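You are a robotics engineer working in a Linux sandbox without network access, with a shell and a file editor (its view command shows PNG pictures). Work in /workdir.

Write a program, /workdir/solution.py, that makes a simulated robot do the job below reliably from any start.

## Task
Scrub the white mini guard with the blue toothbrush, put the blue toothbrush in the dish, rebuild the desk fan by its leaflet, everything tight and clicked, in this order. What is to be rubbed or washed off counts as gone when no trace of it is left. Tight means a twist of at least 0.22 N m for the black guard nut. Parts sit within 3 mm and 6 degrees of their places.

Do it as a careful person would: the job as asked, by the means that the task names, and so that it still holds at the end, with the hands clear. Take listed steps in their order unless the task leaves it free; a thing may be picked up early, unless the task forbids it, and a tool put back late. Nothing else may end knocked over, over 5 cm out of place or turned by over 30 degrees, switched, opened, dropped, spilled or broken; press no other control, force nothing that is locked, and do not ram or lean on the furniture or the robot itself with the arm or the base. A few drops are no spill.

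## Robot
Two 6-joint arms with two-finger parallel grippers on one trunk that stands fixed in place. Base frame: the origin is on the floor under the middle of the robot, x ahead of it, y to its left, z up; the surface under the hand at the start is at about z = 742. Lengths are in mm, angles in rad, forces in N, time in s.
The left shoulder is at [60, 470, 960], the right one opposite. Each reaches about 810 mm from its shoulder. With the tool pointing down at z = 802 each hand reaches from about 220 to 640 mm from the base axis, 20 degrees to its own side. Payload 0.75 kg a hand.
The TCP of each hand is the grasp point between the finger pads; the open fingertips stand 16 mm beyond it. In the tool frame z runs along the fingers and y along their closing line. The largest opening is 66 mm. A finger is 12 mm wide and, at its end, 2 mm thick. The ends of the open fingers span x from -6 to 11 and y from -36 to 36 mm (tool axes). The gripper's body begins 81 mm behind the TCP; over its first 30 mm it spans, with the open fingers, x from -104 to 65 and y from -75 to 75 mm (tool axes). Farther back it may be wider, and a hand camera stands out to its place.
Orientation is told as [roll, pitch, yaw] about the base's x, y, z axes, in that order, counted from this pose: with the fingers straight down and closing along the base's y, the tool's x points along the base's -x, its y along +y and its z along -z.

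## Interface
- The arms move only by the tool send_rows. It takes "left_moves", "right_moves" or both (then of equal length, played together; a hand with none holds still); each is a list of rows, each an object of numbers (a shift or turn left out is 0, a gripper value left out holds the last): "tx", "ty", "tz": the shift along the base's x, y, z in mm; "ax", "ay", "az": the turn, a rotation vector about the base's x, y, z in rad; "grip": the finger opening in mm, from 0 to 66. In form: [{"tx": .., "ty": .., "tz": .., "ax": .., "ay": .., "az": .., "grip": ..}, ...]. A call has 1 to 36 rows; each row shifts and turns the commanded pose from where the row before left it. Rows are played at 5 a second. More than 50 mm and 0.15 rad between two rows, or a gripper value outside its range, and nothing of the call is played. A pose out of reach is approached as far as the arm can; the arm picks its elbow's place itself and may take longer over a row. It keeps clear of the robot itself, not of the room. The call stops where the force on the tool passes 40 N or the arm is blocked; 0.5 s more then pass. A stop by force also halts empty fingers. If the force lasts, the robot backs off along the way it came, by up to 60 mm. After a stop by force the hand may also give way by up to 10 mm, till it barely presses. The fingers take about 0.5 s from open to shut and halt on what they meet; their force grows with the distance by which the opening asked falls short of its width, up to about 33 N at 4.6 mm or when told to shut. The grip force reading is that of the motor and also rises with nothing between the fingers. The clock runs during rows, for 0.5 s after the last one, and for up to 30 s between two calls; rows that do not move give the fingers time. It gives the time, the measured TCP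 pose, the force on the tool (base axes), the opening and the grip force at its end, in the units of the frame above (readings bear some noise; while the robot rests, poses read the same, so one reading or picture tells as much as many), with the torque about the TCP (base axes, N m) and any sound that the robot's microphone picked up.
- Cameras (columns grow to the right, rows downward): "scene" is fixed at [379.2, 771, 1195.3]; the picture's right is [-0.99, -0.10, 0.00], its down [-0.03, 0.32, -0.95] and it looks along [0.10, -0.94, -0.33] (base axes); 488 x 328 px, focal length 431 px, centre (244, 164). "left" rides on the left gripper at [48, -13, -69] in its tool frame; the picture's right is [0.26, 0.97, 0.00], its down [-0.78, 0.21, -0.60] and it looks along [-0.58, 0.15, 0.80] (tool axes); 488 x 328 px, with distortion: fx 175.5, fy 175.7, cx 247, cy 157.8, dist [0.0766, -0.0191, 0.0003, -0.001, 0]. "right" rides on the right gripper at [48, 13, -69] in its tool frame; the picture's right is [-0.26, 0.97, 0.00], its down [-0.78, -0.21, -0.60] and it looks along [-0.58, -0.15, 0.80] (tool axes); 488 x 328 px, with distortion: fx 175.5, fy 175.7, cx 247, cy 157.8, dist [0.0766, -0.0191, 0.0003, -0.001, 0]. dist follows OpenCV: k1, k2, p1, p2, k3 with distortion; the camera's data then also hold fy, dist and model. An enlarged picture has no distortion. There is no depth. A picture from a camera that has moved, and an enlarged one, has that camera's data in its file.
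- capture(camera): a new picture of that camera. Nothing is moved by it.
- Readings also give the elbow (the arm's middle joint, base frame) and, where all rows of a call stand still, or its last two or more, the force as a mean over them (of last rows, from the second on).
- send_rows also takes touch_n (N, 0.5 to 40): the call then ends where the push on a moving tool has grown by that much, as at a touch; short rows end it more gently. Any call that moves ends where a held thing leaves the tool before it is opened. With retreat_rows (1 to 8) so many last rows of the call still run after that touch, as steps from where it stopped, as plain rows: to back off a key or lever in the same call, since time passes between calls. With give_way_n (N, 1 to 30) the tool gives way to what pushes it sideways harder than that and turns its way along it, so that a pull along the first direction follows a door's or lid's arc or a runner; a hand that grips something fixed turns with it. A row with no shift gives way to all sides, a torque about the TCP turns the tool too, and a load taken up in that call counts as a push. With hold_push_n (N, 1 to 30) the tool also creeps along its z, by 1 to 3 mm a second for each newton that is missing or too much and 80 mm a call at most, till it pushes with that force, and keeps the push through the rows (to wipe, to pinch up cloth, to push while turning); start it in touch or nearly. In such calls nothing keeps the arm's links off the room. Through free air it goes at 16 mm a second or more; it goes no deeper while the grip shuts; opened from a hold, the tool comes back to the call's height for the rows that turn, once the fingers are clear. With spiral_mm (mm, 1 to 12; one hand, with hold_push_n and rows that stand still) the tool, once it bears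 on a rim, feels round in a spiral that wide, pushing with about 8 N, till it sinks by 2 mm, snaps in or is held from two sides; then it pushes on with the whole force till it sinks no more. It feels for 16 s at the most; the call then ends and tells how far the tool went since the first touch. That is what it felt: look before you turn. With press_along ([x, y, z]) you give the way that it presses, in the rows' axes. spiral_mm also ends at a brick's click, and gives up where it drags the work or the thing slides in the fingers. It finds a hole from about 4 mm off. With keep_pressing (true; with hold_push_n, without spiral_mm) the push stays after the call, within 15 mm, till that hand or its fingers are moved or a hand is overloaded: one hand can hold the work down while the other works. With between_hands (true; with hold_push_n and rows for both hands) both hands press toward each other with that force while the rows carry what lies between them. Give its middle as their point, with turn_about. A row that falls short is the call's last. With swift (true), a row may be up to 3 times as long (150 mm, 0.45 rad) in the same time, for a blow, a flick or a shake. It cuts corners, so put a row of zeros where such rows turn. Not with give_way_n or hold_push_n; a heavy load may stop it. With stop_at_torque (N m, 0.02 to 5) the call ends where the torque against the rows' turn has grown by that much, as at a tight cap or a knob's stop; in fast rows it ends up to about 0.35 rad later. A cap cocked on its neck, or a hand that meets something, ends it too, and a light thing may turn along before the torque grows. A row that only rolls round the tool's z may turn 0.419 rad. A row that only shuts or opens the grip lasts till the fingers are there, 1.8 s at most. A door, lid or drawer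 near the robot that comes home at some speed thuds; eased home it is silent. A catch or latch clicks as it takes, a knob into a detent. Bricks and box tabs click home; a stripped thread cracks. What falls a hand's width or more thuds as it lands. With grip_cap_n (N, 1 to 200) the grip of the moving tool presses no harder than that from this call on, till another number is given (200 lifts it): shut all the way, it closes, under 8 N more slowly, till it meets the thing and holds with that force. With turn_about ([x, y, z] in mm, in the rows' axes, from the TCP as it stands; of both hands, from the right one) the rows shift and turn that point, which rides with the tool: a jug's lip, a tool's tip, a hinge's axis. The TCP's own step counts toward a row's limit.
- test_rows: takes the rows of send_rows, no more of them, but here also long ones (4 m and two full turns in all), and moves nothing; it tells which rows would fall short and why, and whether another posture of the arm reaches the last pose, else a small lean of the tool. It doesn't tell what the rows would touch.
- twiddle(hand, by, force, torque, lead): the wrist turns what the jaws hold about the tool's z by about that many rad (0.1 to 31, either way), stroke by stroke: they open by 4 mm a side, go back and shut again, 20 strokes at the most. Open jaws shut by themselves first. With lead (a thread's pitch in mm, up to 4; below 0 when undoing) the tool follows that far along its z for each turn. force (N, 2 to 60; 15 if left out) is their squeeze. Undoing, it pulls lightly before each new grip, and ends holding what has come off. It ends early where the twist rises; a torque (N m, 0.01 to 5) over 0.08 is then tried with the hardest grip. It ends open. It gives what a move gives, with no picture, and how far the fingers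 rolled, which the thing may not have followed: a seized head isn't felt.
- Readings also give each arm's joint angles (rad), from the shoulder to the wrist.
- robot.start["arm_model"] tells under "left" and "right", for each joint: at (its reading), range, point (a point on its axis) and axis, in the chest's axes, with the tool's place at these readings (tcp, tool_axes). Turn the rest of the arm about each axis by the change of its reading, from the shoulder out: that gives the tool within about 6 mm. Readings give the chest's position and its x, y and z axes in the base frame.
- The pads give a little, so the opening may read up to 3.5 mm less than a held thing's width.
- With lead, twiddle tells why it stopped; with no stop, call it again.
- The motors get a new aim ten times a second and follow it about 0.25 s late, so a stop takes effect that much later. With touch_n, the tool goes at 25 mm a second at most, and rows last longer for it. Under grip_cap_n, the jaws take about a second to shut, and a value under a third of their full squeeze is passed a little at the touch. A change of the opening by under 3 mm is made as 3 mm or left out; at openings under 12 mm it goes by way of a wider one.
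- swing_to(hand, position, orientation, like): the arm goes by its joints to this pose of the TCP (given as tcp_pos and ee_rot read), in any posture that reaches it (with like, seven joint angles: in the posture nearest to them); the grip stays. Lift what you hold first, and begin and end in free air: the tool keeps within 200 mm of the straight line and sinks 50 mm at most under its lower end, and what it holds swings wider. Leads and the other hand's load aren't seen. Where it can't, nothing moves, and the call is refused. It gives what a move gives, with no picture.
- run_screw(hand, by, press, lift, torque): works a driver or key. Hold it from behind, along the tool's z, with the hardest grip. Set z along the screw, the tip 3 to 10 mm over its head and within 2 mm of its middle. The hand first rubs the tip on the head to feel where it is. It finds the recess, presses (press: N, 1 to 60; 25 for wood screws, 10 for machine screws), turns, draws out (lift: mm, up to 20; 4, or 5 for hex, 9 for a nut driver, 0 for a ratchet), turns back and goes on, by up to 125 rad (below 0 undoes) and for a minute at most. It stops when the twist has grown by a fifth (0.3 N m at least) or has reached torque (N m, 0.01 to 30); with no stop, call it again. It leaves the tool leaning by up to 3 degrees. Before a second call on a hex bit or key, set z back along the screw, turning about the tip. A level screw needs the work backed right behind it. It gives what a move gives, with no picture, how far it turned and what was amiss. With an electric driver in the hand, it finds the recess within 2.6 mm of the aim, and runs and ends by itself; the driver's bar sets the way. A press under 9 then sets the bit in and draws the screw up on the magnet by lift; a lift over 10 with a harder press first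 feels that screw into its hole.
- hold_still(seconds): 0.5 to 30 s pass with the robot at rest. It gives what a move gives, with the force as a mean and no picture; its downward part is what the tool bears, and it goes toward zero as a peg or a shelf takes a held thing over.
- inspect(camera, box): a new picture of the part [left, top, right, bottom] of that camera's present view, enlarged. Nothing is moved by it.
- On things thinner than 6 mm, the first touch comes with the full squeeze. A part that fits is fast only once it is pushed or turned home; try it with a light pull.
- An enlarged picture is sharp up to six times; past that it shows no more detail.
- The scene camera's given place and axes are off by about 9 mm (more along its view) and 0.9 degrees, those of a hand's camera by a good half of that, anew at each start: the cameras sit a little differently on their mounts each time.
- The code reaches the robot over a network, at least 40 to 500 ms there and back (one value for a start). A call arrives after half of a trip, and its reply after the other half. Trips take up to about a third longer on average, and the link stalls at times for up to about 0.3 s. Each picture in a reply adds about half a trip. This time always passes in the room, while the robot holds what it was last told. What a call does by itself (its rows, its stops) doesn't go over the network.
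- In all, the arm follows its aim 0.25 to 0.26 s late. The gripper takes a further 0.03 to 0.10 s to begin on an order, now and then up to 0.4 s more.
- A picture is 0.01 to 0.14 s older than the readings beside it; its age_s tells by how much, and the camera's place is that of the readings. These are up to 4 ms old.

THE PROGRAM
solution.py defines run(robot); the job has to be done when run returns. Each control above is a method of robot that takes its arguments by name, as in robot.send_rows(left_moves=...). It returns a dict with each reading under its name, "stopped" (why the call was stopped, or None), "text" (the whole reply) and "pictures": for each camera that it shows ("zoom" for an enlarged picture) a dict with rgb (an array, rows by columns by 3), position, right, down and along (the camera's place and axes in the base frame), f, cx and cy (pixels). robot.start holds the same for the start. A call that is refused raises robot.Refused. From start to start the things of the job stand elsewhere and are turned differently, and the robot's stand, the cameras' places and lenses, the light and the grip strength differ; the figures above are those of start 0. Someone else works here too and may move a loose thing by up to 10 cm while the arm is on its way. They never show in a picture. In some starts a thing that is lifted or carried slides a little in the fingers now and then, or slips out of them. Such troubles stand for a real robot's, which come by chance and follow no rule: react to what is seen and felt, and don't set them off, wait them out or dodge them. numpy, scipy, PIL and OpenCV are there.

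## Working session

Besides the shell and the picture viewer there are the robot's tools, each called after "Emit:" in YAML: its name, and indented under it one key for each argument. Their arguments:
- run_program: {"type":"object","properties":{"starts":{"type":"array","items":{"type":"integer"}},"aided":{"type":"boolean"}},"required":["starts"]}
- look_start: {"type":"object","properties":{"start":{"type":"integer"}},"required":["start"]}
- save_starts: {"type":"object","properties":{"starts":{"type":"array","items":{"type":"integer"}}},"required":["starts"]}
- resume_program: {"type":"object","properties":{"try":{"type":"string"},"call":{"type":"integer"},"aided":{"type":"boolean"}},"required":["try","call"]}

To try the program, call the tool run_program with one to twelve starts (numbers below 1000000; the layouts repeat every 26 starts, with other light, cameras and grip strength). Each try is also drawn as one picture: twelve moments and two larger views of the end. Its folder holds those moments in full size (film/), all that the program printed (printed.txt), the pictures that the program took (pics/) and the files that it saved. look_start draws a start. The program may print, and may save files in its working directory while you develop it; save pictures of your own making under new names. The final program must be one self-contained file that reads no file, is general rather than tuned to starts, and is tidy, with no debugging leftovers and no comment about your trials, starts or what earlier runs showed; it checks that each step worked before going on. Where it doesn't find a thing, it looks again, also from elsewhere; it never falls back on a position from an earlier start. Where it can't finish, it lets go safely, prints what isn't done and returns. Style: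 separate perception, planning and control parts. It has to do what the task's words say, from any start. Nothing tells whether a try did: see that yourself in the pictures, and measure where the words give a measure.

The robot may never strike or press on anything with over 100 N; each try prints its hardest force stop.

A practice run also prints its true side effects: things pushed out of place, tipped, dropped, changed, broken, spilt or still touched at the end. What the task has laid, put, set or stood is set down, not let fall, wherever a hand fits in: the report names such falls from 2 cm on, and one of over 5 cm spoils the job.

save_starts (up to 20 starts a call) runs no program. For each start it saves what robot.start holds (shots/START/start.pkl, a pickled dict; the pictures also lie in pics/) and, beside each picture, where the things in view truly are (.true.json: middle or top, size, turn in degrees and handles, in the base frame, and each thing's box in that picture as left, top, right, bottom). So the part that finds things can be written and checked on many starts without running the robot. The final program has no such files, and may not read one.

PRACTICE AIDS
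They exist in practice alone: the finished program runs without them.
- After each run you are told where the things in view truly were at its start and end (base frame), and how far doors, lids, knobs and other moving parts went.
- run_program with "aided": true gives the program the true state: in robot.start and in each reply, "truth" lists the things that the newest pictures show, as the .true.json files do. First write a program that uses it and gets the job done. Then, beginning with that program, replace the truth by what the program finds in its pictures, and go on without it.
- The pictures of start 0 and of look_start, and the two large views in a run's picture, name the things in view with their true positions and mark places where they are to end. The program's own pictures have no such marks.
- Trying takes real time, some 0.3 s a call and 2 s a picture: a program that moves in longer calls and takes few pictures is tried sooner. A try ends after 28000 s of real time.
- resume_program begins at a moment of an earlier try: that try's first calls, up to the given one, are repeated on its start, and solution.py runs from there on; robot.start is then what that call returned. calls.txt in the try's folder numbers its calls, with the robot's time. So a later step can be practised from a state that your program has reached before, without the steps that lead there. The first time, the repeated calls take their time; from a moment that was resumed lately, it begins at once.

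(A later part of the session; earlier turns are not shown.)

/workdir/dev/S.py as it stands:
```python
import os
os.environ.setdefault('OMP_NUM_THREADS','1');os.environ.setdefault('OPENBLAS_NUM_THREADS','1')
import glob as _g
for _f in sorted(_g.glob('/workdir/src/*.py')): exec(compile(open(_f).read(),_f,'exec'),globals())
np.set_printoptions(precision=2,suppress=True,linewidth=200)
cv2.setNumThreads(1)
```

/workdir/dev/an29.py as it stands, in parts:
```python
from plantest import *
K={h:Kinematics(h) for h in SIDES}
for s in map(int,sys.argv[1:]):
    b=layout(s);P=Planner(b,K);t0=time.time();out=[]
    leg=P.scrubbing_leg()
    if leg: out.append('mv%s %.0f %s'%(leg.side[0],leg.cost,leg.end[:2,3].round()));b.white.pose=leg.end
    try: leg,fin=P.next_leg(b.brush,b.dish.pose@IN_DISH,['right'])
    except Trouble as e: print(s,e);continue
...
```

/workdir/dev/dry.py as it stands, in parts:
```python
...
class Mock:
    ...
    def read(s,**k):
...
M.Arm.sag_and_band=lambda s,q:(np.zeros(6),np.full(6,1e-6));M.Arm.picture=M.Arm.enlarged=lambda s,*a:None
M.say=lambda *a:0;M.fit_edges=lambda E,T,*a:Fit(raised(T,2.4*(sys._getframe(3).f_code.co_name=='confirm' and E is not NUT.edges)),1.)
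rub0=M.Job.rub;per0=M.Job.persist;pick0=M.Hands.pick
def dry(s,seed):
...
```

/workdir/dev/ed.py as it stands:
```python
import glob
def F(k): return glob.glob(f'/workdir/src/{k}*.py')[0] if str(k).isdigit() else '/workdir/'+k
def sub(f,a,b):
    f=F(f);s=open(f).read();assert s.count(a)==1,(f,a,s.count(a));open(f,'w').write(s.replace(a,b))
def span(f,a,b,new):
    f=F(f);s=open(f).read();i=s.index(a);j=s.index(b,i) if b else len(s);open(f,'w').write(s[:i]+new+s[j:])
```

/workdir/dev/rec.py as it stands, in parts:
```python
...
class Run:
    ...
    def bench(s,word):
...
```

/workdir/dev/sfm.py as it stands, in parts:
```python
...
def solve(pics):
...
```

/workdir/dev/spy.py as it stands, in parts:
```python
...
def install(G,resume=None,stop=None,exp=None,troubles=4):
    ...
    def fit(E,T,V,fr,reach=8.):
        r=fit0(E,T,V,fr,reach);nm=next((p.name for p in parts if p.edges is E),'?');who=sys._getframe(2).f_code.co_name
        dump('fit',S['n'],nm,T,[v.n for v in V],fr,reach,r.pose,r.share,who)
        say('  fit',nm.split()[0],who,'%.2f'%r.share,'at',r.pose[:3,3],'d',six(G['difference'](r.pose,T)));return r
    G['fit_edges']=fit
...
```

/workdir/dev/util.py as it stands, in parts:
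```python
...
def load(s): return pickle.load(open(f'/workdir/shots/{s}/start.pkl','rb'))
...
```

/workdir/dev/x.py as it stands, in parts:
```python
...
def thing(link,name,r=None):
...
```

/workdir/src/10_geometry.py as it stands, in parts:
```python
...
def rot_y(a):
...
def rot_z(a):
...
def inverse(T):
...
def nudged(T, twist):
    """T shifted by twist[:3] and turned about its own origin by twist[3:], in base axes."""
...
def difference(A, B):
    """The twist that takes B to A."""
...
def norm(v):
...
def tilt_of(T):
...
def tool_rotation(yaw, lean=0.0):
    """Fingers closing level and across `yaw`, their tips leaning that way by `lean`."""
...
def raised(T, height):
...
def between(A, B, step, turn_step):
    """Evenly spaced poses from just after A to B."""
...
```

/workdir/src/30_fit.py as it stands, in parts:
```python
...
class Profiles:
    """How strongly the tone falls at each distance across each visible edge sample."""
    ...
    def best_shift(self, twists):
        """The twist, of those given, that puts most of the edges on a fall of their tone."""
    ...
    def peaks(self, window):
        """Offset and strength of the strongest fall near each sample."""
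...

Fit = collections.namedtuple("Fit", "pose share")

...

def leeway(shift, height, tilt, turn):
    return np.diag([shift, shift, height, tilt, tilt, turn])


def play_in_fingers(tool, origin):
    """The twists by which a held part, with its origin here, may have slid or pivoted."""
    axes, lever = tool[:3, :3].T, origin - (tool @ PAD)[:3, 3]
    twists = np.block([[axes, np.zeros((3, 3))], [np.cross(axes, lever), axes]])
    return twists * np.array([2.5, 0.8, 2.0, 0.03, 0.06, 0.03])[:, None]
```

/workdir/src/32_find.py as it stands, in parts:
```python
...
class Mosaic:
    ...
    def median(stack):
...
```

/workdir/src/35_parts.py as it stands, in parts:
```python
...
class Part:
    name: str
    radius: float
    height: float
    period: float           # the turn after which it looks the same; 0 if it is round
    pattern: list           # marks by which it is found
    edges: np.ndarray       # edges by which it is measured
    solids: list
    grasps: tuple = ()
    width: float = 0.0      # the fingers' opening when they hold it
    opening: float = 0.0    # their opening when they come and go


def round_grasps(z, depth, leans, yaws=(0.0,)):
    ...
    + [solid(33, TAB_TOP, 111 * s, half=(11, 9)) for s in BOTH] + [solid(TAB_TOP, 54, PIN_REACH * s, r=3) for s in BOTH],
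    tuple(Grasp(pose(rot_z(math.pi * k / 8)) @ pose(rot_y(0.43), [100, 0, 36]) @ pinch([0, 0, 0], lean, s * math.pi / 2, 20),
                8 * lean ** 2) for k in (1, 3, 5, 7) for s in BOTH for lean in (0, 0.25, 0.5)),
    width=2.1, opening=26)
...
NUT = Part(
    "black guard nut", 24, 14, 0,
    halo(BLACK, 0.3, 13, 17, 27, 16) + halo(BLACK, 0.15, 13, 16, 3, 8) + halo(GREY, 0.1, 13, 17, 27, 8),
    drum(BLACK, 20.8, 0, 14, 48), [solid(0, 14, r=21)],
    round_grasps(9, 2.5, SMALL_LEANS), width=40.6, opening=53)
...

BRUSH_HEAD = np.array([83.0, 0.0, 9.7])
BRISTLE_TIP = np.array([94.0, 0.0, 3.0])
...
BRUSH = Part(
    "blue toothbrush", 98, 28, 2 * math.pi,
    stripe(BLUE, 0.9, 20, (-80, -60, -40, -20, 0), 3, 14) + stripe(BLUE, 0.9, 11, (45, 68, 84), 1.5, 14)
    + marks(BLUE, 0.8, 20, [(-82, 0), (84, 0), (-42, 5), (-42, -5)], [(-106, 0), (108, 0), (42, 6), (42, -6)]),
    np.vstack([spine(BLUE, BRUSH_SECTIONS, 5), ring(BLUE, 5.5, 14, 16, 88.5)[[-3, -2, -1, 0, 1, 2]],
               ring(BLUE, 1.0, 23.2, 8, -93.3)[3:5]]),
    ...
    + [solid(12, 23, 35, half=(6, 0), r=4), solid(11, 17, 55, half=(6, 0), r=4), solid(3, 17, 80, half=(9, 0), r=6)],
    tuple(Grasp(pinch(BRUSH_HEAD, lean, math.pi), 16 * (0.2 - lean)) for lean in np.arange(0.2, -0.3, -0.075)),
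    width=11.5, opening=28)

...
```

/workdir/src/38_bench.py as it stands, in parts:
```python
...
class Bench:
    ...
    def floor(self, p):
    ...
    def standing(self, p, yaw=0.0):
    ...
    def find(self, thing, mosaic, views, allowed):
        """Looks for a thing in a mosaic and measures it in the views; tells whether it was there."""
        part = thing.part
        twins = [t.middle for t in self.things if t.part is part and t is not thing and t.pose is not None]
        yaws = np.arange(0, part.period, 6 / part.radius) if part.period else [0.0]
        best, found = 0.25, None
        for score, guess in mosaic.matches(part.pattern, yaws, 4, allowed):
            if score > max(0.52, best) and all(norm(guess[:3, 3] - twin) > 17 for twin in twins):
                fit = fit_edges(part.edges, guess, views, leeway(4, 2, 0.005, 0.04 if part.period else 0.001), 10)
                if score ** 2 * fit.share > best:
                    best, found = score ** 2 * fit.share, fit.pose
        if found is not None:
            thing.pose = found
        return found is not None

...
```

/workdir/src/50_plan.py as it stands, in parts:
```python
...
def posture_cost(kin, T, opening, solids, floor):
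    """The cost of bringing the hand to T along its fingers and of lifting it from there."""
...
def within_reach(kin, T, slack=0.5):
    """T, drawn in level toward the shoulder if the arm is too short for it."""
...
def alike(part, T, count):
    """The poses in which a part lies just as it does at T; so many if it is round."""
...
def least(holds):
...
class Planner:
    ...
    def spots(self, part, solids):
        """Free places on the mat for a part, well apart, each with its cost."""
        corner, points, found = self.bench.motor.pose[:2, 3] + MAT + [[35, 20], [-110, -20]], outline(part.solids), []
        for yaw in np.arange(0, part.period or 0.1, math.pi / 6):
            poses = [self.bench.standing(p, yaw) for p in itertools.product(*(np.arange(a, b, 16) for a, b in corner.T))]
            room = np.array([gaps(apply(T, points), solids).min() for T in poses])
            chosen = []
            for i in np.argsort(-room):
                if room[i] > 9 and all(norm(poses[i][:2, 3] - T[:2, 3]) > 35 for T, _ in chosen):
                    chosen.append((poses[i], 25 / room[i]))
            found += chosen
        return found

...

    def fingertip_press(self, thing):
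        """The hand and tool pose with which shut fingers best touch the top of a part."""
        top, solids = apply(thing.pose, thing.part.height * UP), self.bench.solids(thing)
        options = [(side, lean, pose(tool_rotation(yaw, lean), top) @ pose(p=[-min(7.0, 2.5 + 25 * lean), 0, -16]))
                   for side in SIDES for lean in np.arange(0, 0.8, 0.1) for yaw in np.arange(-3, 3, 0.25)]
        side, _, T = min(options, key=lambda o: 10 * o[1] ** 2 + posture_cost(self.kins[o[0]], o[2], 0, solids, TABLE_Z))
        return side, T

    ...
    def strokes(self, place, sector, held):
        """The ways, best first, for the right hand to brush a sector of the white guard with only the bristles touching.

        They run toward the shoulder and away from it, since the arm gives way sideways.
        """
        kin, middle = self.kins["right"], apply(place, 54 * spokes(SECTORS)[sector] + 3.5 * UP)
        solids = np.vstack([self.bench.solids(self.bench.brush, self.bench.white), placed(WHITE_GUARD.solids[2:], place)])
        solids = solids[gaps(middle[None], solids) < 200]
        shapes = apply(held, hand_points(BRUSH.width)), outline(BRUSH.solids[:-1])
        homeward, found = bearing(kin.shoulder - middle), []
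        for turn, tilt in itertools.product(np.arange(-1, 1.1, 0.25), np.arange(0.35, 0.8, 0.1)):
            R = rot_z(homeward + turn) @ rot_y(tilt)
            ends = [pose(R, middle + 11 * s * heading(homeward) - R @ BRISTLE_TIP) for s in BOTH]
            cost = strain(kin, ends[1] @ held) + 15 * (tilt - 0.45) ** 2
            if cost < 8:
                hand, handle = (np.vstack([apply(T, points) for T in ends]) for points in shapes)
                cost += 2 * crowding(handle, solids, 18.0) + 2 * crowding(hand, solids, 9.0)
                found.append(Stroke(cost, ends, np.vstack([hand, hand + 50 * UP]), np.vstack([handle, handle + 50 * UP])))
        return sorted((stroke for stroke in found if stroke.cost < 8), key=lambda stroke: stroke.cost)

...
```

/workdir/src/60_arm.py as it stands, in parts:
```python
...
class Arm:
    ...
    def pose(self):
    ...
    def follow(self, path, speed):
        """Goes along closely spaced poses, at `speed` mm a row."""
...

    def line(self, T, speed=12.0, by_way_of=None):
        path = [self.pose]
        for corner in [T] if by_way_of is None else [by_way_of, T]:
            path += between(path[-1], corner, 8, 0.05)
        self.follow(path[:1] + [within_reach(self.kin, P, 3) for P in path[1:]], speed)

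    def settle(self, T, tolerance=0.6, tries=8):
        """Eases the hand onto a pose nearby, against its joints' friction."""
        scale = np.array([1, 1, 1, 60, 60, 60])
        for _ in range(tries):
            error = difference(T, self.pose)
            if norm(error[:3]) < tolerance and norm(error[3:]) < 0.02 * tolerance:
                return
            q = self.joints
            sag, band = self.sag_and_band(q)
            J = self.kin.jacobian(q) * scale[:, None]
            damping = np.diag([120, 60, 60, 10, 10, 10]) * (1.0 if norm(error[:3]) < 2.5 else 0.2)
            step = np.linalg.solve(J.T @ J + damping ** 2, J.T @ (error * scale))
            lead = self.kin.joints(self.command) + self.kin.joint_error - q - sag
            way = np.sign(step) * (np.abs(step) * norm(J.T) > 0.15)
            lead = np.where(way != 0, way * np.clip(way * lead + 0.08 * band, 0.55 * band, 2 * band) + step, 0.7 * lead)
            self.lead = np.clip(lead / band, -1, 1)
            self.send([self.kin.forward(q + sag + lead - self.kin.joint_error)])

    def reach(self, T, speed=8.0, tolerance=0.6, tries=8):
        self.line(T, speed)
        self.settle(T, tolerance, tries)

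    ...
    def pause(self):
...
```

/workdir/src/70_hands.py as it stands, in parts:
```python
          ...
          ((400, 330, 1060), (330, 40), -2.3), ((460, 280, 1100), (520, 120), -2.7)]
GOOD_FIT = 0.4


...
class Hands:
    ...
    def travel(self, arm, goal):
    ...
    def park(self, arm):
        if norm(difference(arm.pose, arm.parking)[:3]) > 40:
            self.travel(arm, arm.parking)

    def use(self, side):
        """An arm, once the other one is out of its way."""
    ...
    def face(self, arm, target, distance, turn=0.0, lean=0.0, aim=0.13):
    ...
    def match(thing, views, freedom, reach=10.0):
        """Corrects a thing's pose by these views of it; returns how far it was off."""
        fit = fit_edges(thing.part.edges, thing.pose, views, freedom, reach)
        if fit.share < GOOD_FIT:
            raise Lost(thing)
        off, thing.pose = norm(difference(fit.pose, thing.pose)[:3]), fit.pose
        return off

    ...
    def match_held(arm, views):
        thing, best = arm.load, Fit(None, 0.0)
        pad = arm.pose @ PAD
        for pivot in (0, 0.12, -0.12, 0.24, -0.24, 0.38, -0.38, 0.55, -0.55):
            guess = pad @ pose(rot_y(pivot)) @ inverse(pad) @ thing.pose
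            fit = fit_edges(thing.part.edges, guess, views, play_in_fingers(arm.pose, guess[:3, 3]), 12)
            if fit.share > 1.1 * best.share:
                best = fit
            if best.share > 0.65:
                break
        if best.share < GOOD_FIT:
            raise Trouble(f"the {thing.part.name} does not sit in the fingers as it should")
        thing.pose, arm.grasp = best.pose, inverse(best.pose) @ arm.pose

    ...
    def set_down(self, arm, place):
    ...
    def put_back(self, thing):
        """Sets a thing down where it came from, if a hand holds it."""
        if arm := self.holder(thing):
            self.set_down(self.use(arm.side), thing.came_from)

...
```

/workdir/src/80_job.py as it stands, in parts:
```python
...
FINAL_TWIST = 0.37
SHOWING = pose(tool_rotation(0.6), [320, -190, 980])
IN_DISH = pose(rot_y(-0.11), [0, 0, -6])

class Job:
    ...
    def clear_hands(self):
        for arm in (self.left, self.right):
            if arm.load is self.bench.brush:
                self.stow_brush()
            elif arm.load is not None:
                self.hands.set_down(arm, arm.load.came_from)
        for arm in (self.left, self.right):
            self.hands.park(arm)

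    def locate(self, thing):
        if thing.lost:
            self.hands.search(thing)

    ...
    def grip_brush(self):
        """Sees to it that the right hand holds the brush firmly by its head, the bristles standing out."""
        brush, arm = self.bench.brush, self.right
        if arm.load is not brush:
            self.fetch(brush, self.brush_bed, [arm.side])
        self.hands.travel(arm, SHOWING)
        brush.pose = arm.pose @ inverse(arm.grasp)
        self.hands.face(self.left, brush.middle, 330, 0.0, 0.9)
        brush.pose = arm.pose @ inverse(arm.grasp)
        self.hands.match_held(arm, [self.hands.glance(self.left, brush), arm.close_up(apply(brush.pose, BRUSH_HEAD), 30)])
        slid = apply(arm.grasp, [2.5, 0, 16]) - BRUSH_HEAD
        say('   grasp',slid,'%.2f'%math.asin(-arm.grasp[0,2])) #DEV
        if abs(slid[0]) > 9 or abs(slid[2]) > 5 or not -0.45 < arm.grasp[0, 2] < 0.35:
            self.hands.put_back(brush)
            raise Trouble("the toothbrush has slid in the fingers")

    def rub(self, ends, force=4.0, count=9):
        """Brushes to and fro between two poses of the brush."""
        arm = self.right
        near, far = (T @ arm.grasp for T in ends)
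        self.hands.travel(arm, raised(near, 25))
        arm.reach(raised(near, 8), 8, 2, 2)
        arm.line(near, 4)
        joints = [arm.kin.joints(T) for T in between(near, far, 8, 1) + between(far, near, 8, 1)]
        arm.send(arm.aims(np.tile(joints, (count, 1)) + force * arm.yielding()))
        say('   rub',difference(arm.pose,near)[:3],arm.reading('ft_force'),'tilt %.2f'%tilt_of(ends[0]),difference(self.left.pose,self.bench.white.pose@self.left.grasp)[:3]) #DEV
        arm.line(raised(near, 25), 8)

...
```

```bash
cd /workdir/dev && python3 - <<'E'
from ed import *
# settle
span(60,"    def settle(self","            q = self.joints\n            sag, band",'''    def settle(self, T, tolerance=0.5):
        """Eases the hand onto a pose nearby, against its joints' friction; the height matters least."""
        scale = np.array([1, 1, 0.5, 60, 60, 60])
        for slack in tolerance * np.linspace(1, 2.8, 12):
            error = difference(T, self.pose)
            if norm((error * scale)[:3]) < slack and norm(error[3:]) < 0.024 * slack:
                return
''')
sub(60,"(1.0 if norm(error[:3]) < 2.5 else 0.2)","(1.0 if norm((error * scale)[:3]) < 2.5 else 0.2)")
sub(60,'''    def reach(self, T, speed=8.0, tolerance=0.6, tries=8):
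        self.line(T, speed)
        self.settle(T, tolerance, tries)''','''    def reach(self, T, speed=8.0, tolerance=0.5):
        self.line(T, speed)
        self.settle(T, tolerance)''')
span(60,"    def line(self","    def settle(",'''    def line(self, T, speed=12.0):
        self.follow([self.pose] + [within_reach(self.kin, P, 3) for P in between(self.pose, T, 8, 0.05)], speed)

''')
import re
for k in (70,80):
    s=open(F(k)).read()
    s=re.sub(r'(\.reach\(.*, [\d.]+, [\d.]+), \d+\)',r'\1)',s);s=re.sub(r'(\.settle\(.*, [\d.]+), \d+\)',r'\1)',s);open(F(k),'w').write(s)
sub(70,"arm.reach(raised(place @ arm.grasp, -0.5), 3, 1.2)","arm.line(raised(place @ arm.grasp, -1.5), 3)")
sub(70,"arm.reach(thing.pose @ grasp.tool, 6, 0.8)","arm.reach(thing.pose @ grasp.tool, 6, 0.7)")
# fit: try both the guess and the coarse shift
span(30,'Fit = collections','def leeway','''# The share of the edges that match, and that share weighted by how much they tell of the part's turn.
Fit = collections.namedtuple("Fit", "pose share turn_share", defaults=(0.0, 0.0))


def refine(edges, T, guess, views, freedom, pixel):
    """Draws the pose T onto the nearest edges in the pictures."""
    firmness = np.linalg.inv(freedom.T @ freedom)
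    for window in (2.5, 2.0, 1.5, 1.0, 0.7, 0.5, 0.4):
        profiles = Profiles(edges, T, views, 2.5 * window + 4 * pixel)
        if len(profiles.rows) < 12:
            return Fit(guess)
        slack = window + profiles.pixel
        offsets, strength = profiles.peaks(slack)
        weight = np.minimum(strength / 0.2, 1) ** 2 / (1 + (2 * offsets / slack) ** 2) ** 2 / (0.3 + 0.5 * profiles.pixel) ** 2
        J = profiles.moves
        T = nudged(T, np.linalg.solve(J.T * weight @ J + firmness, J.T * weight @ offsets - firmness @ difference(T, guess)))
    on_edge = (np.abs(offsets) < 0.5 + 0.7 * profiles.pixel) & (strength > 0.08)
    lever = np.abs(J[:, 3:] @ T[:3, 2])
    return Fit(T, float(on_edge.mean()), float((lever @ on_edge + 60) / (lever.sum() + 60)))


def fit_edges(edges, guess, views, freedom, reach=8.0):
    """The pose near the guess at which the edges best match the pictures.

    The rows of `freedom` are the twists by which the guess may well be off.
    """
    profiles = Profiles(edges, guess, views, 1.3 * reach)
    if len(profiles.rows) < 12:
        return Fit(guess)
    effect = np.abs(freedom @ profiles.moves.T).max(1)
    starts = [guess]
    if ways := [i for i in np.argsort(-effect)[:3] if effect[i] > 1.5]:
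        steps = [np.linspace(-1, 1, 17) * min(2.5, reach / effect[i]) for i in ways]
        starts.append(nudged(guess, profiles.best_shift(np.array(list(itertools.product(*steps))) @ freedom[ways])))
    return max((refine(edges, T, guess, views, freedom, np.median(profiles.pixel)) for T in starts),
               key=lambda fit: fit.share + 0.3 * fit.turn_share)


''')
sub(30,"[2.5, 0.8, 2.0, 0.03, 0.06, 0.03]","[2.5, 0.8, 2.0, 0.03, 0.06, 0.05]")
sub(70,"        if fit.share < GOOD_FIT:\n","        if min(fit.share, fit.turn_share + 0.15) < GOOD_FIT:\n")
sub(70,"Fit(None, 0.0)","Fit(None)")
sub(70,"if fit.share > 1.1 * best.share:","if fit.share > 1.15 * best.share:")
sub(38,'''                if score ** 2 * fit.share > best:
                    best, found = score ** 2 * fit.share, fit.pose''','''                if (worth := score ** 2 * min(fit.share, fit.turn_share + 0.1)) > best:
                    best, found = worth, fit.pose''')
sub('dev/spy.py',"'%.2f'%r.share,'at'","'%.2f/%.1f'%r[1:],'at'")
sub('dev/dry.py',"E is not NUT.edges)),1.)","E is not NUT.edges)),1.,1.)")
# parts
sub(35,"pose(rot_z(math.pi * k / 8)) @","pose(rot_z(0.5 + math.pi * k / 4)) @");sub(35,"for k in (1, 3, 5, 7)","for k in range(4)")
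sub(35,"BRUSH_HEAD = np.array([83.0, 0.0, 9.7])","BRUSH_HEAD = np.array([85.0, 0.0, 8.7])")
sub(35,"16 * (0.2 - lean)) for lean in np.arange(0.2, -0.3, -0.075)),\n    width=11.5, opening=28)","20 * abs(lean - 0.03)) for lean in np.arange(0.1, -0.3, -0.07)),\n    width=11.0, opening=28, lying=pose(rot_y(-0.11), [0, 0, -9]))")
sub(35,"    opening: float = 0.0    # their opening when they come and go\n","    opening: float = 0.0    # their opening when they come and go\n    lying: np.ndarray = dataclasses.field(default_factory=pose)    # its pose on a level surface\n")
sub(80,"IN_DISH = pose(rot_y(-0.11), [0, 0, -6])","IN_DISH = raised(BRUSH.lying, 3)")
sub(80,"SHOWING = pose(tool_rotation(0.6), [320, -190, 980])\n","")
sub(70,"GOOD_FIT = 0.4\n","BRUSH_PARKING = pose(tool_rotation(0.5), [300, -270, 990])\nGOOD_FIT = 0.4\n")
sub(70,'''        if norm(difference(arm.pose, arm.parking)[:3]) > 40:
            self.travel(arm, arm.parking)''','''        goal = BRUSH_PARKING if arm.load is self.bench.brush and arm.side == "right" else arm.parking
        if norm(difference(arm.pose, goal)[:3]) > 40:
            self.travel(arm, goal)''')
span(80,"        self.hands.travel(arm, SHOWING)","        self.hands.match_held(arm, [self",'''        self.hands.park(arm)
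        arm.pause()
        brush.pose = arm.pose @ inverse(arm.grasp)
        self.hands.face(self.left, brush.middle, 380, 0.0, 0.9)
''')
sub(80,"abs(slid[0]) > 9 or abs(slid[2]) > 5 or not -0.45 < arm.grasp[0, 2] < 0.35","abs(slid[0]) > 7 or abs(slid[2]) > 3.5 or abs(arm.grasp[0, 2] + 0.05) > 0.33")
sub(80,"abs(arm.grasp[0, 2] + 0.05)","abs(arm.grasp[0, 2] - 0.05)")
sub(80,"force=4.0, count=9","force=4.5, count=14")
sub(80,"between(near, far, 8, 1) + between(far, near, 8, 1)","between(near, far, 9, 1) + between(far, near, 9, 1)")
sub(50,"middle + 11 * s","middle + 12.5 * s")
sub(50,"np.arange(0.35, 0.8, 0.1)","np.arange(0.3, 0.8, 0.08)")
sub(50,"poses = [self.bench.standing(p, yaw) for","poses = [self.bench.standing(p, yaw) @ part.lying for")
sub(50,'''    def fingertip_press(''','''    def resting_place(self, thing, side, held):
        """Where a hand can best set down a thing as it holds it now."""
        part, solids = thing.part, self.bench.solids(thing)

        def cost(T):
            return posture_cost(self.kins[side], T @ held, part.opening, solids, self.bench.floor(T[:3, 3]))

        if part is not BRUSH and tilt_of(thing.came_from) < 0.05 and cost(thing.came_from) < 8:
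            return thing.came_from
        options = [(extra + cost(T), T) for spot, extra in self.spots(part, solids) for T in alike(part, spot, 12)]
        lowest, place = min(options, key=lambda option: option[0], default=(math.inf, None))
        return place if lowest < math.inf else thing.came_from

    def fingertip_press(''')
sub(70,'''        """Sets a thing down where it came from, if a hand holds it."""''','''        """Sets a thing down, if a hand holds it."""''')
sub(70,"self.set_down(self.use(arm.side), thing.came_from)","self.set_down(self.use(arm.side), self.planner.resting_place(thing, arm.side, arm.grasp))")
sub(80,"self.hands.set_down(arm, arm.load.came_from)","self.hands.put_back(arm.load)")
E
grep -n "\.reach(\|\.settle(" ../src/*.py | cut -d: -f3- | cut -c1-100; (python3 an29.py 0 2 4 7 10 14  > /tmp/a &  python3 an29.py 1 5 17 21 22 18 >/tmp/b; wait; cat /tmp/a /tmp/b | sed 's/True \[[^]]*\]//'); python3 dry.py 14 | cut -c1-200
```

```text
        self.settle(T, tolerance)
        arm.reach(backed(thing.pose @ grasp.tool, 16), 12, 1.5)
        arm.reach(thing.pose @ grasp.tool, 6, 0.7)
        arm.settle(raised(place @ arm.grasp, 22), 2)
        arm.reach(raised(place @ arm.grasp, 6), 8, 1.5)
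        arm.reach(raised(end @ arm.grasp, 4), 6, 2)
            arm.settle(raised(seat @ arm.grasp, top + 10), 2)
            arm.reach(raised(goal, gate + 3), 6)
        arm.reach(raised(near, 8), 8, 2)
        arm.settle(self.over_nut(arm, roll), 0.9)
        arm.reach(raised(self.over_nut(arm, -2.8), 16), 10, 1.5)
        arm.reach(raised(touch, 4), 6)
0 lam 0.03 c3  |-3:6333 |-4:34 |-3:5 |-4:3 [] 3s
2 mvl 0 [360. 140.] lam 0.03 c3  |-3:733 |0:53 |-4: |0:35 |-4: |-4:3 [] 3s
4 mvl 0 [340. 180.] lam -0.11 c9  |-1:77 |-4:7 |-4:7 |-4:7 |-2:7 |-4:7 |-6: |-2:7 [] 2s
7 mvl 0 [400.  80.] lam 0.03 c4  |-2:6336 |-2:35 |-2:5 |-2:5 [] 2s
10 mvl 0 [400.  80.] lam 0.03 c3  |-1:6333 |-4:34 |-3:5 |0:3 [] 2s
14 mvr 0 [400.  80.] lam 0.03 c3  |-2:3363 |-2:35 |-3:36 [] 2s
1 mvl 0 [360. 150.] lam 0.03 c3  |-4:633 |-4:33 |-4:33 |-4:3 [] 2s
5 lam 0.03 c3  |0:633 |-2:63 |-3:4 |-3:3 |-3: |-3:6 [] 2s
17 mvl 0 [340. 180.] lam -0.18 c12  |-3:7 |-4:7 |-4:7 |-4:7 |-2:7 |-4:7 |-4:7 |-4:7 [] 4s
21 mvl 0 [410. 110.] lam 0.03 c4  |-3:633 |-4:35 |-2:63 |-2:3 [] 2s
22 mvl 0 [400.  80.] lam 0.03 c3  |-1:336 |-2:35 |-3:36 |-1:6 [] 2s
18 lam 0.03 c3  |-1:6336 |-3:35 |-3:5 |-3:3 [] 2s
14 whR0 blR3 wwworR12 orR11 whR0 nuL9 nuR0 yeL11 yeR0 teR2 orR2 orR2  893s/18
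```

```bash
cd /workdir && ls src dev && wc -l src/*.py
```

```text
dev:
S.py
__pycache__
an1.py
an10.py
an11.py
an12.py
an13.py
an14.py
an15.py
an16.py
an17.py
an2.py
an20.py
an21.py
an22.py
an23.py
an24.py
an25.py
an26.py
an27.py
an28.py
an29.py
an3.py
an30.py
an31.py
an32.py
an33.py
an4.py
an5.py
an6.py
an7.py
an8.py
an9.py
dry.py
dryall.sh
e1.py
ed.py
kin.py
logs.py
plantest.py
rec.py
rig.py
scr.py
sfm.py
show.py
spy.py
util.py
x.py

src:
00_head.py
10_geometry.py
12_solids.py
20_views.py
30_fit.py
32_find.py
35_parts.py
38_bench.py
50_plan.py
60_arm.py
70_hands.py
80_job.py
   17 src/00_head.py
  183 src/10_geometry.py
   40 src/12_solids.py
  222 src/20_views.py
  163 src/30_fit.py
   70 src/32_find.py
  121 src/35_parts.py
   91 src/38_bench.py
  310 src/50_plan.py
  221 src/60_arm.py
  262 src/70_hands.py
  307 src/80_job.py
 2007 total
```

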